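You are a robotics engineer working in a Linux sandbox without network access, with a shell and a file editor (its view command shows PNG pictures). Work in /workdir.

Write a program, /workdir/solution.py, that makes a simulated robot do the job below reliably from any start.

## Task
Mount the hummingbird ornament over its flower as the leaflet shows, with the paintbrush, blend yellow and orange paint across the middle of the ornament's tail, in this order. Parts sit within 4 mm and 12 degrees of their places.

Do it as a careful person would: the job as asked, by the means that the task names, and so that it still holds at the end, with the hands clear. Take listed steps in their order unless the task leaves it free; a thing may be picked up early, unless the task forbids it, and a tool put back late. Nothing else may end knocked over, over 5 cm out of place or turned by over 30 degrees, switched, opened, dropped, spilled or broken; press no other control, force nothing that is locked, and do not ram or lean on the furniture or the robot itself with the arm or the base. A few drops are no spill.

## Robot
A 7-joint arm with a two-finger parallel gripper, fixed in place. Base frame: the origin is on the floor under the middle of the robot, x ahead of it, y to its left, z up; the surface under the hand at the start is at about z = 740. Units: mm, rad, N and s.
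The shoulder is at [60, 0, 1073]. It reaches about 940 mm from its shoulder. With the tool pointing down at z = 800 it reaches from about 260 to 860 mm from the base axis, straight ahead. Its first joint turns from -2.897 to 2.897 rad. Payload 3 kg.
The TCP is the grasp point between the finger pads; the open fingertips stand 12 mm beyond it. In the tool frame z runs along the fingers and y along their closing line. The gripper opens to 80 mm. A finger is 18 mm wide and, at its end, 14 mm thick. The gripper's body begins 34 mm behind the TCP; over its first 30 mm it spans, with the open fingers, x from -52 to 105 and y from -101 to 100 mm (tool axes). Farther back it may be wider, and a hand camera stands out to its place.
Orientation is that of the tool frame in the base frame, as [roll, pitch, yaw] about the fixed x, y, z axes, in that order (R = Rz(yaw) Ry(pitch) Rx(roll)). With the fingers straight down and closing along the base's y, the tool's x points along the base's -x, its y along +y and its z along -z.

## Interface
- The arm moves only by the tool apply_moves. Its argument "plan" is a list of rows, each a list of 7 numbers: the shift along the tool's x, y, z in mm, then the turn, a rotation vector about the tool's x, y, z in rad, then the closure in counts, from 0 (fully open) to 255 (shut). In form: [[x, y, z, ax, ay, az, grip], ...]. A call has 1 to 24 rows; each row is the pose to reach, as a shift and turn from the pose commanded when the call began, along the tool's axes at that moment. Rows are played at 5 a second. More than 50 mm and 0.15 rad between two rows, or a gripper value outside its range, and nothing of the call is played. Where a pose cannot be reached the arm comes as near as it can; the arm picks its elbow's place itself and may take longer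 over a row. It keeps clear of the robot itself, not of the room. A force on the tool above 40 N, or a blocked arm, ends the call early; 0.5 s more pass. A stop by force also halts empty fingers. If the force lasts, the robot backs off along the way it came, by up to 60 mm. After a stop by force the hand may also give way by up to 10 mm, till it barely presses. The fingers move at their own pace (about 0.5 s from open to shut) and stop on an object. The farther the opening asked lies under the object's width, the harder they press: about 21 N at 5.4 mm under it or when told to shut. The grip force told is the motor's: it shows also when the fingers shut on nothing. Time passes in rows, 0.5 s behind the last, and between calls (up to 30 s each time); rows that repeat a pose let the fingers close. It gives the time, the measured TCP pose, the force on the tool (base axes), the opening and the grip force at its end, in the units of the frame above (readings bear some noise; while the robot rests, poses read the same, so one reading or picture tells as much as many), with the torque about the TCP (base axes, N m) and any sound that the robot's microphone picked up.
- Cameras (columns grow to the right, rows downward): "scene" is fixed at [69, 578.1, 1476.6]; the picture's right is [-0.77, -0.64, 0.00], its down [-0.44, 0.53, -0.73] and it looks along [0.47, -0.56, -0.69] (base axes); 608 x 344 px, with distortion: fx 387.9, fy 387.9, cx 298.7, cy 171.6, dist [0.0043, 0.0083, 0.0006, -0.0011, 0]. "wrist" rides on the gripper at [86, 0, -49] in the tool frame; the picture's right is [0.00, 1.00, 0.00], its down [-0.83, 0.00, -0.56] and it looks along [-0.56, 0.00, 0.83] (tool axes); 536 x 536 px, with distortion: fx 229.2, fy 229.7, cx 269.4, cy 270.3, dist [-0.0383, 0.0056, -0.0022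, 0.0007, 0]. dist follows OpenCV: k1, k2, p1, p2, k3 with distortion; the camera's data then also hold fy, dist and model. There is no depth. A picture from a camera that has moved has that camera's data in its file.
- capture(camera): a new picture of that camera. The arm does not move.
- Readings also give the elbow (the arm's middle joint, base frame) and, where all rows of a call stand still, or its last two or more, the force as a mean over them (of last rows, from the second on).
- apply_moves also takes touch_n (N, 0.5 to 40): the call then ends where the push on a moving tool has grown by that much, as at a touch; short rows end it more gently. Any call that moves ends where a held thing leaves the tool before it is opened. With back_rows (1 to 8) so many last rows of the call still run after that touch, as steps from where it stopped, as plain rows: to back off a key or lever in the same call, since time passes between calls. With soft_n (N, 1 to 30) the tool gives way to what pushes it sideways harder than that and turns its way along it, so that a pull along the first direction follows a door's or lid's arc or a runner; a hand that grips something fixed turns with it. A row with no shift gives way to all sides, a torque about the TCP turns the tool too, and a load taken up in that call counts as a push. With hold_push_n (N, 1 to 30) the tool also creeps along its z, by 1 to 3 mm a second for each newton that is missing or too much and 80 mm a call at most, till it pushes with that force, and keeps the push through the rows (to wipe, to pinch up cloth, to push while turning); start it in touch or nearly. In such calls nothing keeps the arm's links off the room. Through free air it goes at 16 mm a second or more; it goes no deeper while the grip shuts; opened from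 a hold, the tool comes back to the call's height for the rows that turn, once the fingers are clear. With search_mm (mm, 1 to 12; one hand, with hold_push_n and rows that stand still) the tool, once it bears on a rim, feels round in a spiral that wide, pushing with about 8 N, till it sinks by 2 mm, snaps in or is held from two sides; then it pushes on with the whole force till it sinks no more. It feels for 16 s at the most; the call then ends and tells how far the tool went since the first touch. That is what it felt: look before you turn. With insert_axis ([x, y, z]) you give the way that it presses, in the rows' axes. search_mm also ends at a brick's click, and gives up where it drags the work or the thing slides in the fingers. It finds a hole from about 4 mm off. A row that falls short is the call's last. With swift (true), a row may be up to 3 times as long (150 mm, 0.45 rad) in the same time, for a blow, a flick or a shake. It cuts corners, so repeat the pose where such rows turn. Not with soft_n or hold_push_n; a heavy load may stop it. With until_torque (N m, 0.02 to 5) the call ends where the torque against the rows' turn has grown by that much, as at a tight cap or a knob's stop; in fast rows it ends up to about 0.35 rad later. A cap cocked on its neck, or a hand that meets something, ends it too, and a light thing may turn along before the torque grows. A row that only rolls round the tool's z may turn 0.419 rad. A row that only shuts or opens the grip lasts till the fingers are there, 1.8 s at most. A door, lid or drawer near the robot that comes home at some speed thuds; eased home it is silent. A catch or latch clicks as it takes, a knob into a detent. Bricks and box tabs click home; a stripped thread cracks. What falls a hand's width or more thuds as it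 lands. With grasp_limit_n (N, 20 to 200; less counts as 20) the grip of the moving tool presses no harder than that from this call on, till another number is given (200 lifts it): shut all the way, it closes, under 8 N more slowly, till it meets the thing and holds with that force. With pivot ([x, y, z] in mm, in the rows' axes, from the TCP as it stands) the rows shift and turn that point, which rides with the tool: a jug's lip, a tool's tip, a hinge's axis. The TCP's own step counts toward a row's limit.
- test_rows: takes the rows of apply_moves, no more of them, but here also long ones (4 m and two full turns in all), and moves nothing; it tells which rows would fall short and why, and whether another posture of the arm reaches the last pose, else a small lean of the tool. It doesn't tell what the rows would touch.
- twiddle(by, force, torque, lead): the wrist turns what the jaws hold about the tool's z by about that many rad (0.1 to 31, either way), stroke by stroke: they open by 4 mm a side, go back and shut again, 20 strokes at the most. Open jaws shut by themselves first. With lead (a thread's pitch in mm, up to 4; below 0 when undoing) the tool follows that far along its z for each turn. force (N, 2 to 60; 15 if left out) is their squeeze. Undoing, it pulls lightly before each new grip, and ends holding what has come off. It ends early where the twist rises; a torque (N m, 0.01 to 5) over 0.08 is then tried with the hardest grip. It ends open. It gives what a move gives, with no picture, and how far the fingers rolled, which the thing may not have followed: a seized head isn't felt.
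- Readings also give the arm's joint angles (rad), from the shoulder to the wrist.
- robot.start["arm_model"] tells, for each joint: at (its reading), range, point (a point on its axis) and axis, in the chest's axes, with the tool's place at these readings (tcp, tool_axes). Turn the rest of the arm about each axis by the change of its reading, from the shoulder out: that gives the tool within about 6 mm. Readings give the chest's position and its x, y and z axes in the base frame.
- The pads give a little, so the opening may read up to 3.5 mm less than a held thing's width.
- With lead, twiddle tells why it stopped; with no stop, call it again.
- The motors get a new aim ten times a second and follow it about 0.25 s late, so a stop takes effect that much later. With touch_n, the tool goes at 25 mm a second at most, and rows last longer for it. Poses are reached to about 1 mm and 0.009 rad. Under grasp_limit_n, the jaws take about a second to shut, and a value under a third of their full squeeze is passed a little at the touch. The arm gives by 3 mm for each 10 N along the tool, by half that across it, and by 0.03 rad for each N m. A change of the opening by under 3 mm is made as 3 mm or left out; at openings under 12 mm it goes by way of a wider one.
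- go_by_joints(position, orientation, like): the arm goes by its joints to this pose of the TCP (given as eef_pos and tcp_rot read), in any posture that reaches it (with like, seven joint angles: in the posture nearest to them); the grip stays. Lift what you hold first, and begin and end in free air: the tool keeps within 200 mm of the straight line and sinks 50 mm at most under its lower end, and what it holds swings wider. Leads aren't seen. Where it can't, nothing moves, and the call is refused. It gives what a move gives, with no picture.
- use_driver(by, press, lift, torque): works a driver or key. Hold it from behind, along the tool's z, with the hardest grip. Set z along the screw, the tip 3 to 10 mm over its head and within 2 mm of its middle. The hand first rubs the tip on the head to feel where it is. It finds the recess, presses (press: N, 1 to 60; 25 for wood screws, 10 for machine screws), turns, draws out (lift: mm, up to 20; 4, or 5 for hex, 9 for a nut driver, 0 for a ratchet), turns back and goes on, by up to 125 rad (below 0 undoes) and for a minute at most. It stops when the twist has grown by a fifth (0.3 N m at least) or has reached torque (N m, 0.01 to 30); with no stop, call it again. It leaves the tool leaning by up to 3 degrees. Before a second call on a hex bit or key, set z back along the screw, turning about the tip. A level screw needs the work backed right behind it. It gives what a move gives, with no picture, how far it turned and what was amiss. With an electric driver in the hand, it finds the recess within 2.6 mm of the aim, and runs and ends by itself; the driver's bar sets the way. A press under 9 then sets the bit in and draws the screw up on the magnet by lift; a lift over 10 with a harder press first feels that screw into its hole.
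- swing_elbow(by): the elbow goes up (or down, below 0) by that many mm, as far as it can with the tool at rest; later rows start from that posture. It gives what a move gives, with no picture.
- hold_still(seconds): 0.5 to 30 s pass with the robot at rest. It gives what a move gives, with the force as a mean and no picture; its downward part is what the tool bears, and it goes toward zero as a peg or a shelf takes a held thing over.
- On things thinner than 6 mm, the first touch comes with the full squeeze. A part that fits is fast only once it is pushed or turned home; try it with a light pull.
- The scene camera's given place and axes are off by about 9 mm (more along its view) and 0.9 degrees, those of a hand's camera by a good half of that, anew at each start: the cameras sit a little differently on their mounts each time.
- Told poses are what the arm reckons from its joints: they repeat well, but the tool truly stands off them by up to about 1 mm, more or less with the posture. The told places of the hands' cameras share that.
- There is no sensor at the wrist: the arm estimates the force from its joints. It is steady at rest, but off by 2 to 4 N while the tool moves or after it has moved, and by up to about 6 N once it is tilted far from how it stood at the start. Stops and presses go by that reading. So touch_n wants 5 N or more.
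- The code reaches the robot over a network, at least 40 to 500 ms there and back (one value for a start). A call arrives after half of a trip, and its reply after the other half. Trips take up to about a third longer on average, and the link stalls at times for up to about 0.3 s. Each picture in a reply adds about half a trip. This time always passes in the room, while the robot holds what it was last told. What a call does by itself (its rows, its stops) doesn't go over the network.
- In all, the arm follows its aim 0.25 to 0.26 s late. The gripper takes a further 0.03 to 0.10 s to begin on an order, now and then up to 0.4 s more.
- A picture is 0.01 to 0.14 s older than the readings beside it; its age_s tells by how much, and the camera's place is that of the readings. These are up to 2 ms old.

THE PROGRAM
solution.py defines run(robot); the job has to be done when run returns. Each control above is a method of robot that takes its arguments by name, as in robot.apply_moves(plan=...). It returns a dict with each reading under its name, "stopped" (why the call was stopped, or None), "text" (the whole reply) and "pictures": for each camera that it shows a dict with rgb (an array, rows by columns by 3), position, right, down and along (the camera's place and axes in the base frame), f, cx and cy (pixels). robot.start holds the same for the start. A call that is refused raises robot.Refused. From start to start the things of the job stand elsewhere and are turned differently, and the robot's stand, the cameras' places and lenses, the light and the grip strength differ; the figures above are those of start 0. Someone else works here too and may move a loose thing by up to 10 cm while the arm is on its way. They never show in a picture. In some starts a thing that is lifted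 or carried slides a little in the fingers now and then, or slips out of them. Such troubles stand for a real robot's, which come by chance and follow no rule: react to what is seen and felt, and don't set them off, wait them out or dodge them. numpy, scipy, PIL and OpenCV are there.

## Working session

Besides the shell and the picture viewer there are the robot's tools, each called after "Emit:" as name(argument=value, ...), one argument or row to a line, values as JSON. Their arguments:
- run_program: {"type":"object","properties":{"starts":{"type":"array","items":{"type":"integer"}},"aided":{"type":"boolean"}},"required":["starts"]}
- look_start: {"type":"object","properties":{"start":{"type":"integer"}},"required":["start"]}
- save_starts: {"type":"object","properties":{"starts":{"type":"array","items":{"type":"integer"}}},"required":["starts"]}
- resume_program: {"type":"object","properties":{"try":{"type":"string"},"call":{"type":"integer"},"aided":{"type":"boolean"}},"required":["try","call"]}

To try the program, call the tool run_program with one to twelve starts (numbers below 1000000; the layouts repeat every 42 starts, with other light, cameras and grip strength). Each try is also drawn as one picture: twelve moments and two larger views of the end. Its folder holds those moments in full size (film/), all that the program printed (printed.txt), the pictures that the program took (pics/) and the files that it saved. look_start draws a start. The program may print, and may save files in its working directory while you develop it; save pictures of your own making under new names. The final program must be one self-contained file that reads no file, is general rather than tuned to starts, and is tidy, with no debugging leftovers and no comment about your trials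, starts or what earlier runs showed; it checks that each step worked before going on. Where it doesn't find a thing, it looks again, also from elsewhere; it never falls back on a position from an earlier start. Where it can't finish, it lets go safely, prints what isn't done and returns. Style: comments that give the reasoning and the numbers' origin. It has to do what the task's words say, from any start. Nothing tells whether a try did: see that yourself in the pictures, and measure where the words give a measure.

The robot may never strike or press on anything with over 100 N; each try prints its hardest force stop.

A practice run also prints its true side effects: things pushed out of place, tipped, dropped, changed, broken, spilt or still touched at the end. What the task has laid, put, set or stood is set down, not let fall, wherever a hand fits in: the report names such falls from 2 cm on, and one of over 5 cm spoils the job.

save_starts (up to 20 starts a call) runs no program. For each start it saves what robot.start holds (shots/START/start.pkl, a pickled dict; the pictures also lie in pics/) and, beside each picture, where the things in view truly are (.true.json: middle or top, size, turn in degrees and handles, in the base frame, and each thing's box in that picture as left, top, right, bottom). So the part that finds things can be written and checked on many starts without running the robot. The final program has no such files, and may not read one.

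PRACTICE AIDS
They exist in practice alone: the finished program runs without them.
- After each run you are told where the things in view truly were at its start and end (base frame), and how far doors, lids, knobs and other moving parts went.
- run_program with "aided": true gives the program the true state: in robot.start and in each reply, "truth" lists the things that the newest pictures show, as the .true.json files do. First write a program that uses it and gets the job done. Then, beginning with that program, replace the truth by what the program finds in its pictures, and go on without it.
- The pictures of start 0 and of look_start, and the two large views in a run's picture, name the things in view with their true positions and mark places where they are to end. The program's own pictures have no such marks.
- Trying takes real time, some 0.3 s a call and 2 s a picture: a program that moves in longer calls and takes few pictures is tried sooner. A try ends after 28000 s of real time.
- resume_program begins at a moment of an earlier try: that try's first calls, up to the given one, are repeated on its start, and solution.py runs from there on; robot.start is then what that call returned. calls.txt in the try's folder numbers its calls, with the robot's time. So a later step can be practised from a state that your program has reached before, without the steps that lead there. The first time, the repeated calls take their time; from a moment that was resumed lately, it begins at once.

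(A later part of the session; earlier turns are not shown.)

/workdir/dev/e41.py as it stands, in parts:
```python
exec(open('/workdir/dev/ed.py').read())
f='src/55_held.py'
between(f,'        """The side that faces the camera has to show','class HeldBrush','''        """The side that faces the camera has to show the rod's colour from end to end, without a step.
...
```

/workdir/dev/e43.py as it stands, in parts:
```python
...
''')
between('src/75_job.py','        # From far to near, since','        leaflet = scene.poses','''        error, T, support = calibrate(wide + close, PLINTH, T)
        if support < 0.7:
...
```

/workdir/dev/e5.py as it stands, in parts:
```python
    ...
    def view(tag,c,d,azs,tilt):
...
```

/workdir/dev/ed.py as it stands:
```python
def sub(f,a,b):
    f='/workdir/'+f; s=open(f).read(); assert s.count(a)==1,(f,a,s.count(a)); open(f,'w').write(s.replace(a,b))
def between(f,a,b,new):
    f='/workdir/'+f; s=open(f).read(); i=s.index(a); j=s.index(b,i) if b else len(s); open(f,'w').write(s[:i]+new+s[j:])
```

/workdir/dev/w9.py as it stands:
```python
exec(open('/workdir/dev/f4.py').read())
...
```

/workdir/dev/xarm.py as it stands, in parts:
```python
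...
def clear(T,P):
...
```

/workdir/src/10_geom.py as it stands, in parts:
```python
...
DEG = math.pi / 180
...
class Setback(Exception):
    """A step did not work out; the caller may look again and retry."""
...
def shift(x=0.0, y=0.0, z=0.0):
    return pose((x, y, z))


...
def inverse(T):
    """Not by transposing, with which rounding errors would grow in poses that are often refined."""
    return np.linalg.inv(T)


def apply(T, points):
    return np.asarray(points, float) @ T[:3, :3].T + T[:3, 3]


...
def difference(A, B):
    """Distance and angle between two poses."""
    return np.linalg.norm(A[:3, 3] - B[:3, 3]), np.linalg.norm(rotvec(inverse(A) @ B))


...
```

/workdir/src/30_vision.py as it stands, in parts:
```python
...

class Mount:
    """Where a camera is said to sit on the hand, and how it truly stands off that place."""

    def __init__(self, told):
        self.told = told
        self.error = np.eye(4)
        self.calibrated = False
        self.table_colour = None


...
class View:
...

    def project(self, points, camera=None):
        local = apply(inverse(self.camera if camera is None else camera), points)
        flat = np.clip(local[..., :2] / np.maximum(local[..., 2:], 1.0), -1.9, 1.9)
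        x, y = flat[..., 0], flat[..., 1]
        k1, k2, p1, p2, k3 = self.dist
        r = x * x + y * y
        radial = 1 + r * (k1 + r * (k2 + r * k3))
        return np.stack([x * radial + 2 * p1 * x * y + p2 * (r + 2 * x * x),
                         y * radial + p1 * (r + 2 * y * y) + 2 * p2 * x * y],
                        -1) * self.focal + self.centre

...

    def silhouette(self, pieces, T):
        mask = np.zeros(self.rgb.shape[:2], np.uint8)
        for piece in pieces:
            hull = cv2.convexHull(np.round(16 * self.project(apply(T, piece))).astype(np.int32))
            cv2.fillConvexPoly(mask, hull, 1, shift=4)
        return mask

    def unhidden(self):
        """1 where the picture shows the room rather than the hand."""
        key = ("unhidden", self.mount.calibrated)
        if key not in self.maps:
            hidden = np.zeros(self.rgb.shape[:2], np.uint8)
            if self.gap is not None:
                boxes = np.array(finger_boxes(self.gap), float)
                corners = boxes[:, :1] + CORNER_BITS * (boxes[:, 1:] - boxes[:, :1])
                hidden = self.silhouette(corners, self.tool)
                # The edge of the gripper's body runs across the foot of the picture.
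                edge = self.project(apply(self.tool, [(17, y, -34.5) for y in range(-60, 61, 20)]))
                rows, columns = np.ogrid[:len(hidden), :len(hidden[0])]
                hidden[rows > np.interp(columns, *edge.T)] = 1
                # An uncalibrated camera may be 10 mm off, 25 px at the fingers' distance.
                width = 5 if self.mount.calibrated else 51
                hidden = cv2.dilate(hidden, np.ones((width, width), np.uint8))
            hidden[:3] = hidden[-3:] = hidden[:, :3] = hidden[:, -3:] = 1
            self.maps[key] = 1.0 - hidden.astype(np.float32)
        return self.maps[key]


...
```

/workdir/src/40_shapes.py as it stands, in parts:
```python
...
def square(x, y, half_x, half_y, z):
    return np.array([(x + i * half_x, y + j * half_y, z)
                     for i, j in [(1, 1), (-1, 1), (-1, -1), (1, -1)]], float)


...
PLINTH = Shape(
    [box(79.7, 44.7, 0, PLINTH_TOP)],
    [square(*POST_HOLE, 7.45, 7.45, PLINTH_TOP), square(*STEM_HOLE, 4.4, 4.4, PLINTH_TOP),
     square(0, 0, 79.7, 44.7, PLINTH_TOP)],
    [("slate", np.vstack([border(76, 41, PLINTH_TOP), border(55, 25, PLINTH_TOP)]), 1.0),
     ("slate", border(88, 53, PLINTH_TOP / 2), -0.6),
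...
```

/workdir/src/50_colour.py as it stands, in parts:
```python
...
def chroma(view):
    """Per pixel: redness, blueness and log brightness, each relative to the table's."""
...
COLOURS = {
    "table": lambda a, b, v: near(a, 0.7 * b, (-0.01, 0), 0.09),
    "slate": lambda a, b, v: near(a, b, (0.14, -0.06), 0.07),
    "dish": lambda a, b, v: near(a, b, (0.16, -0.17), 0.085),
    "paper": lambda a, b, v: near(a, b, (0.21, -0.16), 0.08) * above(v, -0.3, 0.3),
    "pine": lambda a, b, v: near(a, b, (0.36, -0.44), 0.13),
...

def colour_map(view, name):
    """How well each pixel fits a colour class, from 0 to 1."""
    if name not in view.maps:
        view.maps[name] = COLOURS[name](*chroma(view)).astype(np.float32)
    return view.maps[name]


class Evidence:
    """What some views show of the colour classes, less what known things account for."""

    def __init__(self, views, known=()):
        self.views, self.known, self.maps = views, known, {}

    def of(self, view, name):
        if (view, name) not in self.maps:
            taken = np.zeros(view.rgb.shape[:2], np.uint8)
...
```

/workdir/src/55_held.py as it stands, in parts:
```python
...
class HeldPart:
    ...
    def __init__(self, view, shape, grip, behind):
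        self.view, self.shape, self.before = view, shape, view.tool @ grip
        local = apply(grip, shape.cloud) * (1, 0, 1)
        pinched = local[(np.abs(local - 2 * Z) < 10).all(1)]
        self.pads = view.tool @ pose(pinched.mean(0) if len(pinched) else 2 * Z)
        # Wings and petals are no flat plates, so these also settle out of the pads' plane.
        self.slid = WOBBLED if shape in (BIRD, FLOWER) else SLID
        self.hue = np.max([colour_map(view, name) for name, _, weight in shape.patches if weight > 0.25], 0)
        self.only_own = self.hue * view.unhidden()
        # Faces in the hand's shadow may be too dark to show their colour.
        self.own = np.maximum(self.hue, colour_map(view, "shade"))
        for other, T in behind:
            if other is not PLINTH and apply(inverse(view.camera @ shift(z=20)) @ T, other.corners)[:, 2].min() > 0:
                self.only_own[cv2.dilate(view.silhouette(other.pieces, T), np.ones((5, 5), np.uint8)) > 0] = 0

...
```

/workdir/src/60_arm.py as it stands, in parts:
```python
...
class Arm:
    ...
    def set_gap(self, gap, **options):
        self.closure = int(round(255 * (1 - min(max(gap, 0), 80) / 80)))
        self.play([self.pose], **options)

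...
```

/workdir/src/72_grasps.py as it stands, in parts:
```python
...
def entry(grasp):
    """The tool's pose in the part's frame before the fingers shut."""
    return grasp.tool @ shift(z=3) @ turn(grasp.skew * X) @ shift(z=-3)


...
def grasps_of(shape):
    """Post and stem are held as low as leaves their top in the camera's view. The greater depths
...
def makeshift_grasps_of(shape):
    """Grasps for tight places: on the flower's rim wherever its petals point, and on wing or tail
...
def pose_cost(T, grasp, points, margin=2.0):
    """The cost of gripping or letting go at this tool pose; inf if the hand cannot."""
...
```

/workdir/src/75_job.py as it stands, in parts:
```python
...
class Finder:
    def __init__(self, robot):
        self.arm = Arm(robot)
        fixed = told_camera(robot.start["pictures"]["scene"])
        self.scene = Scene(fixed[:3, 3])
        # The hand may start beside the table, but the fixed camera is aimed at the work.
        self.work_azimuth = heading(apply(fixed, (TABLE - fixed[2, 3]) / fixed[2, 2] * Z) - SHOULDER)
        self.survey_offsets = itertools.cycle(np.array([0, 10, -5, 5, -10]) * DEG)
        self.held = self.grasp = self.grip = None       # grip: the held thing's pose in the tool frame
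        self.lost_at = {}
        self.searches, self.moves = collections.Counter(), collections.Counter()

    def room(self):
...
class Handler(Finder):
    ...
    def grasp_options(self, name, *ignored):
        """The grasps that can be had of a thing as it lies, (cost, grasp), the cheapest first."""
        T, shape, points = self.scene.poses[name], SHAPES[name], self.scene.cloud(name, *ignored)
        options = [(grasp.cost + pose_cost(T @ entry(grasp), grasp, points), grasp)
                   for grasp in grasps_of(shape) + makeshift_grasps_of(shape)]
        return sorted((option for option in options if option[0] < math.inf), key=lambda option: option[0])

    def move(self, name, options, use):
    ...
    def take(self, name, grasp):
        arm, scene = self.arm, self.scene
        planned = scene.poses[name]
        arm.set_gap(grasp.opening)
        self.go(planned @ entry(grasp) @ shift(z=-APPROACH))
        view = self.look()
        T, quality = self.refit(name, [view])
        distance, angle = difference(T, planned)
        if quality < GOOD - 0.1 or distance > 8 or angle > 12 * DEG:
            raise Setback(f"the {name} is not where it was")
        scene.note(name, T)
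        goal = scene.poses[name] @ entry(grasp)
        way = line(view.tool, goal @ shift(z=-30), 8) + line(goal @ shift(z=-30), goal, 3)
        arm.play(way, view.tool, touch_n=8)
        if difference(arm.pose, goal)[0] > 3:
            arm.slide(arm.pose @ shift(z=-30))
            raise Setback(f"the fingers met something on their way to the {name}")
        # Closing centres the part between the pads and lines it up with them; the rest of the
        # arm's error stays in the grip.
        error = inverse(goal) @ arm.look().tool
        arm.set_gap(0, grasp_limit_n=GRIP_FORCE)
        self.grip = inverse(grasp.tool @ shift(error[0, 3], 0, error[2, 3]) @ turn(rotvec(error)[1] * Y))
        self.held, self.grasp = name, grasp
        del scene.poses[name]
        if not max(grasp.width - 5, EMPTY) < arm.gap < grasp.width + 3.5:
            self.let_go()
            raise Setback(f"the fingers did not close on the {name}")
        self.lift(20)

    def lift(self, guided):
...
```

```bash
cd /workdir && cat src/85_paint.py src/90_run.py; cat dev/trace.py; cat dev/ed.py; cat build.sh
```

```text
# ---------------------------------------------------------------------------------------------
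# Painting. A stroke takes 1 to 2 N, less than the arm can feel. But at that force the brush
# pivots between the pads, or the post leans in its hole. So the brush is pressed past the surface
# by more than any error, and still cannot press any harder.
# ---------------------------------------------------------------------------------------------

# A face has z as its normal. That of the tail lies in its middle, with x towards the body.
TAIL_FACE = shift(-25.5, 1, 36.5) @ turn(18 * DEG * Y)
DISH_FLOOR = 2.4
BRISTLES, BRISTLE_RADIUS = BRUSH_TIP - 4.7 * X, 3.5     # they touch things like a ball of this size
LEAD = 2.8      # their point lays the paint this far ahead of where they touch
HANDLE = Shape([rings((-89.2, 4), (60, 4), sides=8)[:, [2, 0, 1]]])
PRESS = 3.6     # up to 2.5 mm are taken up by the give of pads and bird; the rest covers the errors
# The tail is a fan 21 mm wide whose middle third is 9 mm long; paint spreads 1.5 mm round a
# stroke, with a soft edge of 2 mm more. The strokes lie side by side and follow the feathers,
# since strokes from side to side would twist the bird on its peg. They run towards the tip: leant
# that way, the post comes back by the bird's weight, leant forward it would stay so.
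# The outer feathers are shorter. Yellow leads at the tip's end and orange at the body's, and in
# between the two are mixed.
LANES = (0, -3, 3, -6, 6, -8.5, 8.5)
STROKES = {colour: np.array([((end + 7.2, 0.93 * y), (end + 0.04 * y * y, y)) for y in LANES])
           for colour, end in [("yellow", -4.3), ("orange", -3.7)]}
# The hue, (green - blue) / (red - blue), is the same in glare and shade. The bare tail has about
# 0.47. A coat of yellow raises it, and one of orange on the yellow lowers it, by so much.
HUE_STEPS = {"yellow": 0.2, "orange": -0.15}

# attitude: the brush's. aside: the hand's step from touching the face to seeing it past the brush.
Setup = collections.namedtuple("Setup", "face attitude aside")


def ahead_of(setup):
    """The way along the face that the brush points."""
    return unit((setup.attitude[:3, 0] @ setup.face[:3, :3])[:2])


def slant_of(setup):
    return angle_between(setup.attitude[:3, 0], setup.face[:3, 2]) - 90 * DEG


def dipping_cost(setup):
    return 3 * abs(slant_of(setup) - 35 * DEG)


def stroking_cost(setup):
    """Best is a brush that points at the body and is drawn. One that points at the tip has to be
    pushed, and to stand steeper, so that its ferrule clears the bird's back. What pivots or points
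    across the feathers twists the bird."""
    along, across = ahead_of(setup)
    cost = dipping_cost(setup) if along > 0 else 2.5 + 8 * abs(slant_of(setup) - 54 * DEG)
    return cost + 1.5 * abs(across) + 3 * abs(setup.attitude[:3, 2] @ setup.face[:3, 1]) + 10 * (abs(across) > 0.7)


def hues(view, colour, face, hidden_by):
    """The hues at eight spots along each of a colour's strokes, [spot, lane], a little in from
    the tail's edge. Bare or painted, the tail is warm in colour; spots that are not give nan."""
    starts, ends = np.swapaxes(STROKES[colour] * (0.9, 0.88), 0, 1)
    spots = apply(face, np.linspace(starts, ends, 8) @ [X, Y]).reshape(-1, 3)
    red, green, blue = sample(view.image, view.project(spots)).T
    seen = in_sight(view, spots, hidden_by) & (sample(colour_map(view, "warm"), view.project(spots)) > 0.5)
    return np.where(seen, (green - blue) / np.maximum(red - blue, 10), np.nan).reshape(8, -1)


class Painter(Assembler):
    def __init__(self, robot):
        super().__init__(robot)
        self.brush_home = None
        self.painted = []
        self.hues_before = {}

    def brush_at(self, setup, point=(0, 0)):
        """The tool's pose with the brush just touching a face, for painting a point of it."""
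        touch = apply(setup.face, (*(point - LEAD * ahead_of(setup)), BRISTLE_RADIUS))
        return pose(touch) @ setup.attitude @ shift(*-BRISTLES) @ inverse(rolled(self.grip, -Y))

    def step_aside(self, setup, room):
        """The step to a free place for seeing a face, or None. It goes up, to one side till the
        brush hides nothing, and as far forward as keeps the face off the picture's edge, which is
        50 degrees from its middle."""
        T, forward, options = self.brush_at(setup), unit(setup.attitude[:3, 0] * (1, 1, 0)), []
        field = apply(setup.face, grid(range(-6, 7, 3), range(-15, 16, 3), 0))
        for far, high, side in itertools.product((0, 8, 16), (18, 26), (15, -15, 22, -22)):
            step = far * forward + high * Z + side * T[:3, 1]
            camera = pose(step) @ T @ self.arm.mount.told
            off = angle_between(apply(inverse(camera), setup.face[:3, 3]), Z)
            hidden = BRUSH.hides(pose(step) @ T @ self.grip, camera[:3, 3], field).mean()
            least = min(map(room, line(shift(z=18) @ T, pose(step) @ T, 8)))
            if least > 6:
                cost = max(off / DEG, 38) + (far + high + abs(side)) / 8 - min(least, 15) / 4 + 50 * hidden
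                options.append((cost, step))
        return min(options, key=lambda option: option[0], default=(0, None))[1]

    def hover_over(self, face, cost):
        """Takes the brush to above a face, and returns the setup that suits the cost and the arm best."""
        points, present, options = self.scene.cloud(), posture(self.arm.pose), []
        for yaw, pitch, roll in itertools.product(YAWS, (25, 32, 36, 40, 48, 56), (0, -12, 12)):
            setup = Setup(face, yaw @ turn(pitch * DEG * Y) @ turn(roll * DEG * X), None)
            T = self.brush_at(setup)
            if slant_of(setup) > 21 * DEG and strain(T) < 10:
                way = 0.0 if present is None else np.abs(posture(T)[0] - present[0]).max()
                options.append((cost(setup) + 2 * strain(T) + abs(roll) / 50 + 0.1 * way, setup, T))
        room = self.room()
        for _, setup, T in sorted(options, key=lambda option: option[0]):
            # The strokes reach 8 mm to either side.
            if (all(clearance(T @ shift(y=y), self.arm.gap, points, (HANDLE, self.grip)) > 4 for y in (0, -8, 8))
                    and all(room(shift(z=z) @ T) > 8 for z in (18, 29))):
                aside = self.step_aside(setup, room)
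                if aside is not None and find_route(self.arm.pose, shift(z=40) @ T, room):
                    self.go(shift(z=40) @ T)
                    return setup._replace(aside=aside)
        raise Regrip("the brush cannot get there as it is held")

    def guide(self, stops):
        """Moves through (pose, step) pairs, and backs off from anything that is felt."""
        way, last = [], self.arm.pose
        for T, step in stops:
            way, last = way + line(last, T, step), T
        if not self.arm.play(way, touch_n=10):
            self.arm.slide(shift(z=20) @ self.arm.pose, 4)
            raise Setback("the brush met something")

    def peek(self, setup):
        """A picture of a face from aside, which also tells how the brush now sits in the fingers."""
        T = self.brush_at(setup)
        self.guide([(shift(z=18) @ T, 5), (pose(setup.aside) @ T, 5)])
        view = self.look()
        self.check_grip(view)
        return view

    def stroke(self, setup, start, end, depth, gain=0.0):
        """One stroke between two points of a face, going deeper by the gain. It rests a row at both
        ends, as the arm cuts corners. A drawn brush is pressed square to its length, so that its tip
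        stays put; a pushed one square to the face, so that it never pulls against the stroke."""
        drawn = (end - start) @ ahead_of(setup) < 0
        out = setup.attitude[:3, 2] if drawn else 0.7 * setup.face[:3, 2]
        self.guide([(pose(-down * out) @ self.brush_at(setup, point), step) for point, down, step in [
            (start, -9, 5), (start, depth, 1.5), (start, depth, 1),
            (end, depth + gain, 1.5), (end, depth + gain, 1), (end, -9, 3)]])

    def dip(self, colour):
        """Draws the brush through the middle of a puddle, till its bristles show that colour."""
        setup = self.hover_over(self.scene.poses["dish"] @ shift(*PAINTS[colour], DISH_FLOOR), dipping_cost)
        around = grid(range(-18, 19, 2), range(-18, 19, 2), 1)
        seen = Evidence([self.look_aside(self.peek(setup))]).at(colour, apply(setup.face, around))
        if seen.sum() < 30:     # of some 80 points that a puddle covers
            self.find("dish")
            raise Setback(f"the {colour} paint was not where it had been")
        middle = np.average(around, 0, seen)[:2]
        for depth in (2.5, 4, 6):
            self.stroke(setup, middle + 3 * ahead_of(setup), middle, depth)
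            view = self.peek(setup)
            bristles = apply(view.tool @ self.grip, grid(range(79, 87), [-0.7, 0, 0.7], 1))
            if sample(colour_map(view, colour), view.project(bristles)).mean() > 0.4:
                return
        raise Setback(f"the brush does not take up the {colour} paint")

    def measure_bird(self):
        """The bird may sit some degrees askew, which moves its tail; so it is seen from two sides."""
        self.confirm_all()
        views = [self.look_at(apply(self.seat_pose("bird"), (-15, 0, 36)), 130, *angles) for angles in [(10, 0), (45, 90)]]
        T, support = self.sight("bird", views, self.seat_pose("bird"), (1, 1, 1.5, 0.04, 0.04, 0.12),
                                np.diag([2.5, 2.5, 0, 0, 0, 0.1])[[0, 1, 5]])
        if support < 0.5:
            raise Setback("the bird could not be measured")
        self.scene.poses["bird"] = T

    def tail(self):
        return self.scene.poses["bird"] @ TAIL_FACE

    def peek_at_tail(self, colour, setup):
        """The share of a full coat of this colour that each spot has; nan where it is not seen.
        The tail's own tip is yellow, so a bird left leaning must not be taken for a painted one."""
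        view = self.peek(setup)
        T, support = self.sight("bird", [view], self.scene.poses["bird"], (0.3, 0.3, 0.3, 0.04, 0.04, 0.06),
                                0.05 * np.eye(6)[3:], self.true_place("post"))
        if support > 0.45 and difference(T @ TAIL_FACE, self.tail())[0] > 1.5:
            self.scene.poses["bird"] = T
        now = hues(view, colour, self.tail(), self.load(view))
        if np.isnan(now).mean() > 0.6:
            self.measure_bird()
            raise Setback("the bird was not where it had been")
        return (now - self.hues_before.setdefault(colour, now)) / HUE_STEPS[colour]

    def lay_coat(self, colour, repeat):
        """Strokes the lanes that are not seen to be covered, and returns how many stay thin. With
        each repeat they go deeper, longer and, as the tail falls away to its sides, farther out."""
        self.dip(colour)
        setup = self.hover_over(self.tail(), stroking_cost)
        wanting = np.sum(self.peek_at_tail(colour, setup) >= 0.5, axis=0) < 6
        gain = 0.45 + 0.35 * repeat     # the brush stays pivoted, so it only bears while going deeper
        for k, (start, end) in enumerate(STROKES[colour][wanting] * (1 + 0.15 * repeat, 1 + 0.08 * repeat)):
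            self.stroke(setup._replace(face=self.tail()), start, end, PRESS + gain * k, gain)
        return np.sum(np.sum(self.peek_at_tail(colour, setup) < 0.5, axis=0) > 2)

    def paint(self, colour):
        if self.held is None:
            self.measure_bird()
            self.find("dish")
            self.fetch("brush", self.painting_use)
        try:
            # A lane that stays thin after a repeat is one seen over the tail's edge.
            covered = any(self.lay_coat(colour, repeat) <= repeat for repeat in range(3))
        except Regrip:
            self.lay_aside(self.painting_use)
            raise
        if not covered:
            self.measure_bird()
            raise Setback(f"the {colour} paint does not cover the tail")
        self.painted.append(colour)

    def painting_use(self, grasp):
        """Best is a grasp that also serves to put the brush back."""
        return math.inf if grasp.cost >= MOVING_ONLY else min(self.returning_use(grasp), 4.0)

    def returning_use(self, grasp):
        return 0.0 if self.brush_home is None else self.brush_place(grasp)[0]

    def brush_place(self, grasp):
        """The cost of putting the brush back with a grasp, and the pose for it: its own place or,
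        if the ornament now keeps the hand from that, one well within 5 cm and 30 degrees of it."""
        points, best = self.scene.cloud("brush"), (math.inf, None)
        for (x, y, yaw), z in itertools.product([(0, 0, 0), (0, -8, 0), (0, 8, 0), (0, -20, 0), (0, 20, 0), (-20, 0, 0),
                                                 (20, 0, 0), (0, 0, -15), (0, 0, 15)], (0, 6)):
            cost, T = math.hypot(x, y, yaw) / 8 + z / 5, shift(z=z) @ self.brush_home @ shift(x, y) @ turn(yaw * DEG * Z)
            if cost < best[0]:
                best = min(best, (cost + pose_cost(T @ grasp.tool, grasp, points, 0.5), T), key=lambda option: option[0])
        return best

    def take(self, name, grasp):
        T = self.scene.poses[name]
        super().take(name, grasp)
        if name == "brush" and self.brush_home is None:
            self.brush_home = T

    def mount(self, name):
        if self.held == "brush":
            self.put_brush_back()
        super().mount(name)

    def put_brush_back(self):
        if self.held is None:
            self.fetch("brush", self.returning_use)
        cost, T = self.brush_place(self.present_grasp())
        if cost == math.inf:
            self.lay_aside(self.returning_use)
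            raise Setback("the brush cannot be put back as it is held")
        self.put_down(T)
        self.find("brush")
        distance, angle = difference(self.scene.poses["brush"], self.brush_home)
        if distance > 42 or angle > 25 * DEG:
            raise Setback("the brush has rolled away from its place")
        self.brush_home = None


# ---------------------------------------------------------------------------------------------
# The job
# ---------------------------------------------------------------------------------------------

PATIENCE = 10       # setbacks that one step may have


class Job(Painter):
    def wanting(self):
        """What is still to be done, in its order, as {description: step}."""
        steps = {} if self.arm.mount.calibrated else {"find the things": self.get_bearings}
        for name in SEATS:
            if name not in self.scene.mounted:
                steps[f"mount the {name}"] = functools.partial(self.mount, name)
        for colour in STROKES:
            if colour not in self.painted:
                steps[f"paint the tail {colour}"] = functools.partial(self.paint, colour)
        if self.brush_home is not None:
            steps["put the brush back"] = self.put_brush_back
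        steps["check the ornament"] = self.inspect
        return steps

    def inspect(self):
        self.confirm_all()
        self.stand_clear()

    def stand_clear(self):
        self.look_at(self.scene.middle("plinth"), 380, 20)

    def work(self):
        """Takes the steps till the last has succeeded (True) or one has failed too often."""
        setbacks = collections.Counter()
        while max(setbacks.values(), default=0) < PATIENCE:
            description, step = next(iter(self.wanting().items()))
            trouble = self.attempt(step)
            if trouble is not None:
                print(f"Could not {description}: {trouble}.")
                setbacks[description] += 1
                self.attempt(self.take_stock)
            elif step == self.inspect:
                return True
        return False

    @staticmethod
    def attempt(step):
        """Returns what went wrong, if anything. Nothing may end the program with a part in hand."""
        try:
            step()
        except Exception as trouble:
            return trouble
        return None

    def set_down_anyhow(self):
        """Over a free place, if the arm gets there, and down till something is felt."""
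        self.attempt(lambda: self.go(pose(self.free_places(self.held)[0] + 200 * Z, self.arm.pose[:3, :3])))
        self.arm.slide(shift(z=TABLE - self.arm.pose[2, 3]) @ self.arm.pose, 3, touch_n=6)
        self.let_go()

    def give_up(self):
        """Puts down what is held, in the best way that works, and takes the hand away."""
        for way in [self.put_brush_back] * (self.held == "brush") + [
                lambda: self.lay_aside(lambda grasp: 0.0), self.set_down_anyhow]:
            if self.held is not None:
                self.attempt(way)
        self.attempt(self.stand_clear)


def run(robot):
    job = Job(robot)
    if job.work():
        print("The ornament is mounted and its tail painted.")
    else:
        job.give_up()
        print("Not done:", "; ".join(job.wanting()))

import pickle,time,builtins
TF=open('trace.txt','w'); NOTES=[]; NTRY=collections.Counter()
def print(*a):
    s=' '.join(map(str,a)); TF.write(s+'\n'); TF.flush()
    if s.startswith(('Could not','Not done','CRASH','DEV','The ornament','pictures','    WATCH','  PUT DOWN')): NOTES.append(s[:110] if not s.startswith('  PUT') else s[2:].split('[')[0])
    if s.startswith('    try'): NTRY[TAG[0][7:]]+=1
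    if s.startswith('  COAT'): NTRY[s.split()[1]]+=1
LOG=[]; TAG=['survey']; T0=time.time()
np.set_printoptions(precision=2,suppress=True,linewidth=170)
TN={'leaflet':'leaflet','plinth':'slate plinth','block':'drying block','post':'oak post','stem':'flower stem','dish':'paint dish','rest':'brush rest','brush':'paintbrush','flower':'clay flower','lower leaf':'clay leaf','upper leaf':'clay leaf','bird':'hummingbird ornament'}
JOB=[None]
def f6(T): return f"{T[:3,3].round(2).tolist()} {(rotvec(T)/DEG).round(1).tolist()}"
class Spy:
    def __init__(s,r): s.r=r; s.n=0; s.start=r.start; s.Refused=r.Refused
    def __getattr__(s,k):
        f=getattr(s.r,k)
        def g(**kw):
            s.n+=1; r=f(**kw)
            if k=='capture':
                j=JOB[0]
                if kw['camera']=='wrist' and j: LOG.append(dict(tag=TAG[0],n=s.n,pic=r['pictures']['wrist'],last={k:x for k,x in j.arm.reading.items() if k not in('pictures','truth')},truth=r.get('truth'),poses=dict(j.scene.poses),held=j.held,grip=j.grip,error=j.arm.mount.error.copy(),told=j.arm.mount.told.copy(),mounted=list(j.scene.mounted),table=None if j.scene.table is None else j.scene.table.points[j.scene.table.vertices],fixtures=j.scene.fixtures,colour=j.arm.mount.table_colour,extra={k:(tuple(x) if k=='grasp' and x else x) for k,x in vars(j).items() if k in('grasp','home')}))
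            else:
                o={a:b for a,b in kw.items() if a not in('plan','position','orientation','like','insert_axis')}
                if 'grasp_limit_n' in o or 'hold_push_n' in o or (r['stopped'] and ('as much as was asked' not in r['stopped'] or TAG[0][:6]!='insert')) or 'out of reach' in r['text']:
                    print(f"    #{s.n} {k if k!='apply_moves' else len(kw['plan'])} {o} -> z{r['eef_pos'][2]:.1f} gap{r['finger_gap']} F{r['contact_force']} {str(r['stopped'])[:70] if r['stopped'] else ''}"+(' OUT OF REACH' if 'out of reach' in r['text'] else '')+(' | '+r['text'].split('\n')[0][:260] if 'search_mm' in kw else ''))
            return r
        return g
def wrapm(cls,name,before=None,after=None):
    f=getattr(cls,name)
    def g(self,*a,**k):
        x=before(self,*a,**k) if before else None
        r=f(self,*a,**k)
        if after: after(self,r,x,*a,**k)
        return r
    setattr(cls,name,g)
def terr(name,T):
    ts=[t for t in (LOG[-1]['truth'] or []) if t['name']==TN[name]]
    if not ts: return ''
    c=apply(T,SHAPES[name].middle); t=min(ts,key=lambda t:np.linalg.norm(c-t['centre']))
    return f"truth d{(c-t['centre']).round(1).tolist()} yaw{t['yaw']} tilt{t['tilt']} z{t['foot_top_z']}"
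def tag(t): TAG[0]=t
wrapm(Finder,'__init__',after=lambda s,r,x,rob: JOB.__setitem__(0,s))
wrapm(Finder,'overview',before=lambda s: (tag('survey'),print('  overview p',len(LOG))),after=lambda s,r,x: tag('plinth'))
wrapm(Finder,'get_bearings',after=lambda s,r,x: print('bearings',len(LOG),'cam',f6(s.arm.mount.error),'missing',[n for n in SHAPES if n not in s.scene.poses]))
wrapm(Finder,'find',before=lambda s,n,*a: tag('find '+n),after=lambda s,r,x,n,*a: print(f'found {n} p{len(LOG)-1}',s.scene.middle(n).round(0).tolist(),f'tilt {angle_between(s.scene.poses[n][:3,2],Z)/DEG:.0f}',terr(n,s.scene.poses[n])))
wrapm(Handler,'take',before=lambda s,n,g: (tag('take '+n),print(f'  take {n} #{s.arm.robot.n} at',g.tool[:3,3].round(1).tolist(),'z',g.tool[:3,2].round(2).tolist(),'y',g.tool[:3,1].round(2).tolist())))
wrapm(Handler,'put_down',before=lambda s,T: (tag('put '+s.held),print(f'  PUT DOWN {s.held} #{s.arm.robot.n}',f6(T))))
Q=[0]
wrapm(HeldPart,'fit',after=lambda s,r,x,*a: Q.__setitem__(0,r[1]))
def gl(s,x,v,*a):
    d=s.grip@inverse(x); print(f'    grip p{len(LOG)-1} q{Q[0]:.2f}',d[[0,2],3].round(1).tolist(),round(rotvec(d)[1]/DEG,1),terr(s.held,v.tool@s.grip))
wrapm(Handler,'check_grip',before=lambda s,*a: s.grip,after=lambda s,r,x,*a: gl(s,x,*a))
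wrapm(Assembler,'enter',before=lambda s,n,w: (tag('insert '+n),print(f'  insert {n} #{s.arm.robot.n}',[(round(c,1),e) for c,_,e in w])))
wrapm(Assembler,'sight_plinth',before=lambda s,v: s.scene.poses['plinth'],after=lambda s,r,x,v: (not r or difference(x,s.scene.poses['plinth'])[0]>1.5) and print('    PLINTH',r,f6(inverse(x)@s.scene.poses['plinth'])))
wrapm(Assembler,'sight',after=lambda s,r,x,n,*a: n!='plinth' and print(f'    sight {n} p{len(LOG)-1} {r[1]:.2f}',f6(inverse(s.seat_pose(n))@r[0]),terr(n,r[0]) if TAG[0][:4]=='conf' else ''))
wrapm(Assembler,'try_mouth',after=lambda s,r,x,n,w,o,*a: print(f'    try #{s.arm.robot.n}',o.round(1).tolist(),'IN' if r is None else f'rim {r:.1f}'))
wrapm(Assembler,'push_home',after=lambda s,r,x,n,w,e: print(f'    home at {s.height_over_seat(n,w):.1f} F{s.arm.force[2]}'))
wrapm(Assembler,'straighten',before=lambda s,n: s.arm.pose,after=lambda s,r,x,n: print('    straightened',((s.arm.pose-x)[:3,3]@s.scene.poses['plinth'][:3,:3]).round(1).tolist()))
wrapm(Assembler,'misplacement',after=lambda s,r,x,n,T: print(f'      off {r[0]:.1f} {r[1]/DEG:.1f}'))
wrapm(Assembler,'confirm',before=lambda s,n: tag('confirm '+n))
wrapm(Scene,'watch',before=lambda s,*a: dict(s.poses),after=lambda s,r,x,*a: [print('    WATCH moved',n,round(difference(x[n],s.poses[n])[0])) for n in x if x[n] is not s.poses[n]])
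wrapm(Painter,'paint',before=lambda s,c: (tag('paint '+c),print('PAINT',c,'#',s.arm.robot.n)))
wrapm(Painter,'lay_coat',before=lambda s,c,k: tag('paint '+c),after=lambda s,r,x,c,k: print('  COAT',c,k,'thin',r))
wrapm(Painter,'hover_over',after=lambda s,r,x,f,c: print(f'  hover #{s.arm.robot.n} {c.__name__[:4]} {c(r):.1f} brush dir in face',(r.attitude[:3,0]@f[:3,:3]).round(2).tolist(),'side',round(r.attitude[:3,2]@f[:3,1],2),f'strain {strain(s.arm.pose):.1f}','aside',r.aside.round().tolist()))
wrapm(Painter,'peek_at_tail',before=lambda s,*a: s.tail(),after=lambda s,r,x,c,*a: print(f'    tints p{len(LOG)-1}','MOVED' if difference(x,s.tail())[0] else '',np.median(np.nan_to_num(r,nan=-9),0).astype(float).round(1).tolist(),'nan',int(np.isnan(r).sum())))
import traceback
def _attempt(step):
    try: step()
    except Setback as e: return e
    except Exception as e: print('CRASH',traceback.format_exc()[-900:]); return e
Job.attempt=staticmethod(_attempt)
def _tail(s,*a):
    if a and s.held: return
    tag('end')
    for ang in [(100,15,0)]: s.look_at(apply(s.scene.poses['bird'],(-24,0,36)),*ang)
    print('TAILPIC',len(LOG)-1)
wrapm(Job,'stand_clear',before=lambda s: 'bird' in s.scene.mounted and _tail(s))
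_run=run
def final():
    t={}
    for l in LOG:
        leaves=[x for x in l['truth'] or [] if x['name']=='clay leaf']
        t.update({x['name']:x for x in l['truth'] or []})
        if len(leaves)==2: t['l1'],t['l2']=sorted(leaves,key=lambda x:x['centre'][2])
    if 'l1' not in t: return ''
    P=t['slate plinth']; R=turn(-P['yaw']*DEG*Z); s='FINAL'
    for n,nom in {'clay flower':(31,-8,75),'hummingbird ornament':(-27,7,109),'l2':(31,-28,39.5)}.items():
        d=apply(R,np.array(t[n]['centre'])-P['centre'])+(0,0,10)-nom; s+=f" {n.split()[-1][:4]} {np.linalg.norm(d):.1f} t{t[n]['tilt']}"
    return s
def run(robot):
    try: _run(Spy(robot))
    finally:
        pickle.dump(LOG,open('log.pkl','wb')); print('pictures',len(LOG),'real',round(time.time()-T0),'robot',JOB[0].arm.reading['time_s']); builtins.print(' | '.join(NOTES)[-900:],dict(NTRY),final())
def sub(f,a,b):
    f='/workdir/'+f; s=open(f).read(); assert s.count(a)==1,(f,a,s.count(a)); open(f,'w').write(s.replace(a,b))
def between(f,a,b,new):
    f='/workdir/'+f; s=open(f).read(); i=s.index(a); j=s.index(b,i) if b else len(s); open(f,'w').write(s[:i]+new+s[j:])
#!/bin/sh
# build.sh [final]
cd /workdir
if [ "$1" = final ]; then cat src/[1-9]*.py > solution.py; else cat src/[1-9]*.py dev/trace.py $1 > solution.py; fi
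python3 -c "import ast;ast.parse(open('solution.py').read())"
```

```bash
cd /workdir && cp -r src src_bak33 && grep -n "\.maps" src/*.py dev/*.py | grep -v state.py | cut -c1-170; cat dev/w8.py; cat dev/w9.py; cat dev/f4.py; cat dev/q3.py; ls -d */ runs/* 2>/dev/null | tail -30
```

```text
src/30_vision.py:32:        self.maps = {}
src/30_vision.py:73:        if key not in self.maps:
src/30_vision.py:87:            self.maps[key] = 1.0 - hidden.astype(np.float32)
src/30_vision.py:88:        return self.maps[key]
src/50_colour.py:11:    if "chroma" not in view.maps:
src/50_colour.py:23:        view.maps["chroma"] = (colour - reference).astype(np.float32)
src/50_colour.py:24:    return np.moveaxis(view.maps["chroma"], 2, 0)
src/50_colour.py:58:    if name not in view.maps:
src/50_colour.py:59:        view.maps[name] = COLOURS[name](*chroma(view)).astype(np.float32)
src/50_colour.py:60:    return view.maps[name]
src/50_colour.py:67:        self.views, self.known, self.maps = views, known, {}
src/50_colour.py:70:        if (view, name) not in self.maps:
src/50_colour.py:79:            self.maps[view, name] = colour_map(view, name) * (1 - np.float32(0.7) * taken)
src/50_colour.py:80:        return self.maps[view, name]
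dev/lin.py:5:    if 'lin' not in view.maps: view.maps['lin']=cv2.GaussianBlur((view.rgb.astype(np.float32)/255)**GAM,(0,0),0.6)
dev/lin.py:7:    pr=sum(sample(view.maps['lin'],lines+k*across,cv2.INTER_CUBIC) for k in(-0.8,0,0.8))
exec(open('/workdir/dev/f4.py').read())
J=jobat('033_start442',64); v=viewsat('033_start442',[64])[0]
T0=J.scene.poses['bird']; T,q=J.refit('bird',[v]); ev=Evidence([v],J.scene.known('bird'))
print(q,difference(T,T0),'agree',ev.agreement(BIRD,T0,[v]),'vis',in_sight(v,apply(T0,BIRD.patches[0][1])).mean(),len(outline(v,BIRD,T0)[0]))
for n,p,w in BIRD.patches: print(n,ev.at(n,apply(T0,p)).round(1))
mont([draw(v,[],c=(268,268),r=268,s=1.1),draw(v,[(BIRD,T0),(BIRD,T)],c=(268,268),r=268,s=1.1)],'dev/a.png',2,1)
exec(open('/workdir/dev/f4.py').read())
import resource
mem('start')
if len(sys.argv)>1:
    L=pickle.load(open('runs/033_start442/log.pkl','rb')); pickle.dump([l for l in L if l['tag'] in('survey','plinth')][:16]+[L[20]],open('dev/few.pkl','wb')); sys.exit()
L=pickle.load(open('dev/few.pkl','rb')); last=L.pop(); m=Mount(last['told']); V=[View(l['pic'],m,80) for l in L]; W=[v for v,l in zip(V,L) if l['tag']=='survey']; C=[v for v in V if v not in W]
print(len(W),len(C)); mem('views')
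sc=Scene([69,578,1476]); table_outline(Evidence(W)); mem('table')
sc.chart(W); mem('chart')
e,T,s=calibrate(C,PLINTH,sc.poses['plinth']); m.error=e; m.calibrated=True; mem('calib')
sc.chart(V); mem('chart2')
for s in (POST,STEM,LEAF,FLOWER,BIRD,BRUSH): grasps_of(s); makeshift_grasps_of(s); stances_of(s); mem('grasps')
__name__='x'
exec(open('/workdir/dev/ld.py').read())
def jobat(run,k):
    L=pickle.load(open(f'runs/{run}/log.pkl','rb')); l=L[k]
    J=Painter.__new__(Painter); sc=J.scene=Scene([69,578,1476]); sc.poses=dict(l['poses']); sc.fixtures=l['fixtures']; sc.table=ConvexHull(l['table']); J.held=None; J.brush_home=None
    J.arm=type('A',(),{})(); J.arm.mount=Mount(l['told']); sc.mounted=list(l['mounted']); J.arm.pose=tcp(l['last']); J.arm.gap=l['last']['finger_gap']
    return J
def viewsat(run,ks):
    L=pickle.load(open('runs/'+run+'/log.pkl','rb')); m=Mount(L[-1]['told']); m.error=L[-1]['error']; m.calibrated=True; m.table_colour=L[-1]['colour']; V=[]
    for k in ks:
        l=L[k]; v=View(l['pic'],m,l['last']['finger_gap']); v.l,v.truth,v.tag=l,l.get('truth'),l['tag']; V.append(v)
    return V
def f6(T): return f"{T[:3,3].round(1).tolist()} tilt{angle_between(T[:3,2],Z)/DEG:.0f} yaw{heading(T[:3,0])/DEG:.0f}"
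__name__='x'
exec(open('/workdir/dev/v3.py').read())
ims=[]
for run in sys.argv[1].split(','):
    V=load2(run); ks=[int(m) for m in re.findall(r'tints p(\d+)',open(f'runs/{run}/trace.txt').read())]+[int(m) for m in re.findall(r'TAILPIC (\d+)',open(f'runs/{run}/trace.txt').read())]
    for k in ks[:int(sys.argv[2])]+ks[-1:]:
        v=V[k]; T=v.l['poses']['bird']; face=T@TAIL_FACE
        st,en=np.swapaxes(STROKES['yellow']*(0.9,0.88),0,1); P=apply(face,np.linspace(st,en,8)@[X,Y])
        r,g,b=np.moveaxis(sample(v.image,v.project(P)),-1,0); hue=(g-b)/np.maximum(r-b,10)
        a,bb,_=[sample(np.float32(c),v.project(P)) for c in chroma(v)]
        print(run[-4:],k,'hue',(100*np.percentile(hue,50,0)).round().astype(int).tolist(),'Y',(-20*np.median(bb,0)).round().astype(int).tolist(),'O',(140*np.median(a,0)).round().astype(int).tolist())
        Q=grid(np.arange(-42,-12,0.19),np.arange(-14,16,0.19),0); Q[:,2]=36.3-(Q[:,0]+25)*math.tan(18*DEG)
        im=sample(v.rgb,v.project(apply(T,Q)),cv2.INTER_CUBIC).reshape(158,158,3).copy()
        for p in apply(TAIL_FACE,np.linspace(st,en,8)[[0,-1]].reshape(-1,2)@[X,Y]): cv2.circle(im,(int((p[1]+14)/0.19),int((p[0]+42)/0.19)),1,(0,0,255),-1)
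        cv2.putText(im,f'{run[-2:]}:{k}',(2,12),0,0.45,(255,0,0)); ims.append(im)
while len(ims)%8: ims.append(0*ims[0])
cv2.imwrite('dev/a.png',np.vstack([np.hstack(ims[i:i+8]) for i in range(0,len(ims),8)])[...,::-1])
runs/031_start51
runs/031_start66
runs/031_start69
runs/031_start95
runs/032_start420
runs/032_start423
runs/032_start425
runs/032_start426
runs/032_start428
runs/032_start430
runs/032_start49
runs/032_start95
runs/033_start428
runs/033_start432
runs/033_start433
runs/033_start435
runs/033_start436
runs/033_start438
runs/033_start439
runs/033_start440
runs/033_start441
runs/033_start442
shots/
src/
src_bak27/
src_bak28/
src_bak29/
src_bak30/
src_bak33/
start0/
```

```bash
cd /workdir && python3 - <<'E'
exec(open('dev/ed.py').read())
between('src/30_vision.py','    def project(self, points, camera=None):','        x, y = flat[..., 0], flat[..., 1]','''    def project(self, points, camera=None):
        local = apply(inverse(self.camera if camera is None else camera), points)
        return self.distort(np.clip(local[..., :2] / np.maximum(local[..., 2:], 1.0), -FIELD, FIELD))

    def distort(self, flat):
''')
between('src/30_vision.py','    def silhouette(self, pieces, T):','    def unhidden(self):','''    def silhouette(self, pieces, T):
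        """1 where the pieces appear. What is behind the camera, or far beside it, is cut off."""
        mask = np.zeros(self.rgb.shape[:2], np.uint8)
        for piece in pieces:
            local = apply(inverse(self.camera) @ T, piece)
            front, back = local[local[:, 2] > 5, None], local[local[:, 2] <= 5]
            if not len(front):
                continue
            cuts = front + (back - front) * (front[..., 2:] - 5) / (front[..., 2:] - back[:, 2:])
            local = np.vstack([front[:, 0], cuts.reshape(-1, 3)])
            flat = local[:, :2] / local[:, 2:]
            if np.abs(flat).max() > FIELD:
                # Scaled up, as OpenCV's tolerance suits pixels.
                area, common = cv2.intersectConvexConvex(cv2.convexHull(np.float32(100 * flat)),
                                                         np.float32(100 * square(0, 0, FIELD, FIELD, 0)[:, :2]))
                if area <= 0:
                    continue
                flat = common[:, 0] / 100
            cv2.fillConvexPoly(mask, cv2.convexHull(np.int32(np.round(16 * self.distort(flat)))), 1, shift=4)
        return mask

''')
sub('src/30_vision.py','''class Mount:
''','''FIELD = 1.9         # tangent of a cone just wider than the hand camera's view


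class Mount:
''')
sub('src/55_held.py',"if other is not PLINTH and apply(inverse(view.camera @ shift(z=20)) @ T, other.corners)[:, 2].min() > 0:","if other is not PLINTH:")
between('src/50_colour.py','def colour_map(view, name):','class Evidence:','''@functools.lru_cache(maxsize=12)
def colour_map(view, name):
    """How well each pixel fits a colour class, from 0 to 1."""
    return COLOURS[name](*chroma(view)).astype(np.float32)


''')
# varied retries
sub('src/75_job.py','''        self.lost_at = {}
''','''        self.lost_at = {}
        self.failed_reaches = []    # tool poses from which the last takings came to nothing
''')
between('src/75_job.py','''        options = [(grasp.cost + pose_cost(T @ entry(grasp), grasp, points), grasp)''','''        return sorted((option''','''        options = [(grasp.cost + pose_cost(T @ entry(grasp), grasp, points), grasp)
                   for grasp in grasps_of(shape) + makeshift_grasps_of(shape)]
        options = [(cost + self.distrust(T @ entry(grasp)), grasp) for cost, grasp in options if cost < math.inf]
''')
sub('src/75_job.py','''        return sorted((option for option in options if option[0] < math.inf), key=lambda option: option[0])
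''','''        return sorted(options, key=lambda option: option[0])

    def distrust(self, T):
        """A cost for reaching in much as before, where that has failed."""
        gaps = [difference(T, failed) for failed in self.failed_reaches]
        return 0.4 * sum(distance < 10 and angle < 20 * DEG for distance, angle in gaps)
''')
sub('src/75_job.py','''        planned = scene.poses[name]
        arm.set_gap(grasp.opening)
''','''        planned = scene.poses[name]
        self.failed_reaches.append(planned @ entry(grasp))
        arm.set_gap(grasp.opening)
''')
sub('src/75_job.py','''            raise Setback(f"the fingers did not close on the {name}")
''','''            raise Setback(f"the fingers did not close on the {name}")
        self.failed_reaches.clear()
''')
E
sed -i 's/J.held=None; J.brush_home=None/J.held=None; J.brush_home=None; J.failed_reaches=[]/' dev/f4.py
cat dev/ld.py | head -20; python3 dev/w8.py; python3 dev/w9.py
```

```text
import sys,pickle,glob,re,time,json
sys.path.insert(0,'/workdir/dev')
from mont import mont
for f in sorted(glob.glob('/workdir/src/[1-8]*.py')): exec(compile(open(f).read(),f,'exec'))
np.set_printoptions(precision=2,suppress=True,linewidth=170)
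def tcp(last): return pose(last['eef_pos'],Rotation.from_euler('xyz',last['tcp_rot']).as_matrix())
def loadlog(path):
    L=pickle.load(open(path+'/log.pkl','rb'))
    m=Mount(pose((86,0,-49),Rotation.from_euler('xyz',[-34.2,0,90],degrees=True).as_matrix()))
    V=[]
    for l in L:
        v=View(l['pic'],m,l['last']['finger_gap']); v.tag=l['tag']; v.truth=l.get('truth'); v.last=l['last']; V.append(v)
    return V
def truthof(V,name):
    for v in V:
        for t in v.truth or []:
            if t['name']==name: return t
def tpose(t): return shift(t['centre'][0],t['centre'][1],t['foot_top_z'][0])@turn(t['yaw']*DEG*Z)
def draw(v,items,c=None,r=90,s=3,txt=''):
    if c is None: c=v.project(apply(items[0][1],items[0][0].middle))
0.7444990401391489 (np.float64(1.4783467047208174), np.float64(0.0005362462508181169)) agree 0.7729469076769737 vis 1.0 354
thing [1. 1. 1. 1. 1. 1. 1. 1. 1. 1. 1. 1. 1. 1. 1. 1. 1. 1. 1. 1. 1. 1. 1. 1. 1. 1. 1. 1. 1. 1. 1. 1. 1. 1. 1. 1. 1. 1. 1. 1.]
dark [0.1 0.7 1.  0.  0.  0.  0.  0.  0. ]
warm [0.  0.8 1.  1.  1.  0.9]
start peak 85 now 84 MB
8 5
views peak 143 now 143 MB
table peak 216 now 216 MB
chart peak 288 now 243 MB
calib peak 288 now 243 MB
chart2 peak 400 now 306 MB
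grasps peak 400 now 307 MB
grasps peak 400 now 307 MB
grasps peak 400 now 307 MB
grasps peak 400 now 308 MB
grasps peak 400 now 309 MB
grasps peak 400 now 310 MB
```

```bash
cd /workdir && python3 dev/q3.py 033_start432,033_start433,033_start435,033_start436,033_start439,033_start440,033_start441 1 | cut -c1-150; cp dev/a.png dev/b.png
```

```text
t432 99 hue [47, 43, 43, 45, 44, 43, 3] Y [11, 12, 14, 13, 11, 14, 4] O [68, 80, 87, 81, 72, 86, 40]
t432 116 hue [55, 53, 53, 49, 49, 47, 39] Y [33, 30, 33, 26, 23, 28, 8] O [93, 95, 97, 100, 95, 108, 67]
t433 87 hue [45, 43, 42, 43, 42, 43, 38] Y [12, 12, 12, 12, 10, 12, 8] O [75, 78, 82, 82, 72, 81, 64]
t433 118 hue [57, 54, 58, 53, 56, 55, 56] Y [38, 34, 46, 28, 45, 23, 33] O [97, 99, 97, 96, 101, 85, 94]
t435 83 hue [50, 47, 46, 47, 48, 46, 47] Y [13, 12, 13, 13, 11, 13, 10] O [77, 79, 82, 80, 71, 84, 69]
t435 101 hue [60, 56, 58, 55, 54, 51, 54] Y [37, 31, 33, 31, 34, 20, 29] O [93, 95, 93, 97, 100, 91, 98]
t436 73 hue [46, 44, 42, 45, 46, 43, 45] Y [12, 12, 12, 13, 11, 13, 14] O [76, 81, 86, 83, 74, 87, 87]
t436 91 hue [55, 54, 57, 54, 55, 55, 52] Y [37, 36, 48, 32, 47, 30, 27] O [98, 98, 98, 95, 103, 93, 99]
t439 89 hue [50, 47, 46, 47, 47, 45, 33] Y [12, 12, 13, 13, 11, 13, 7] O [73, 80, 85, 83, 74, 86, 59]
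t439 102 hue [55, 55, 58, 58, 59, 58, 58] Y [30, 25, 32, 30, 33, 28, 24] O [97, 94, 95, 92, 93, 91, 86]
t440 75 hue [49, 45, 48, 47, 47, 47, 44] Y [11, 13, 14, 14, 11, 14, 13] O [71, 84, 84, 85, 71, 83, 86]
t440 92 hue [60, 60, 62, 60, 63, 61, 63] Y [30, 28, 29, 30, 36, 29, 31] O [88, 85, 83, 86, 85, 85, 83]
t441 77 hue [48, 45, 44, 47, 46, 44, 44] Y [12, 12, 13, 13, 11, 13, 11] O [76, 81, 86, 82, 75, 84, 76]
t441 94 hue [57, 57, 57, 58, 59, 55, 57] Y [27, 31, 32, 28, 31, 20, 37] O [93, 94, 96, 88, 93, 86, 101]
```

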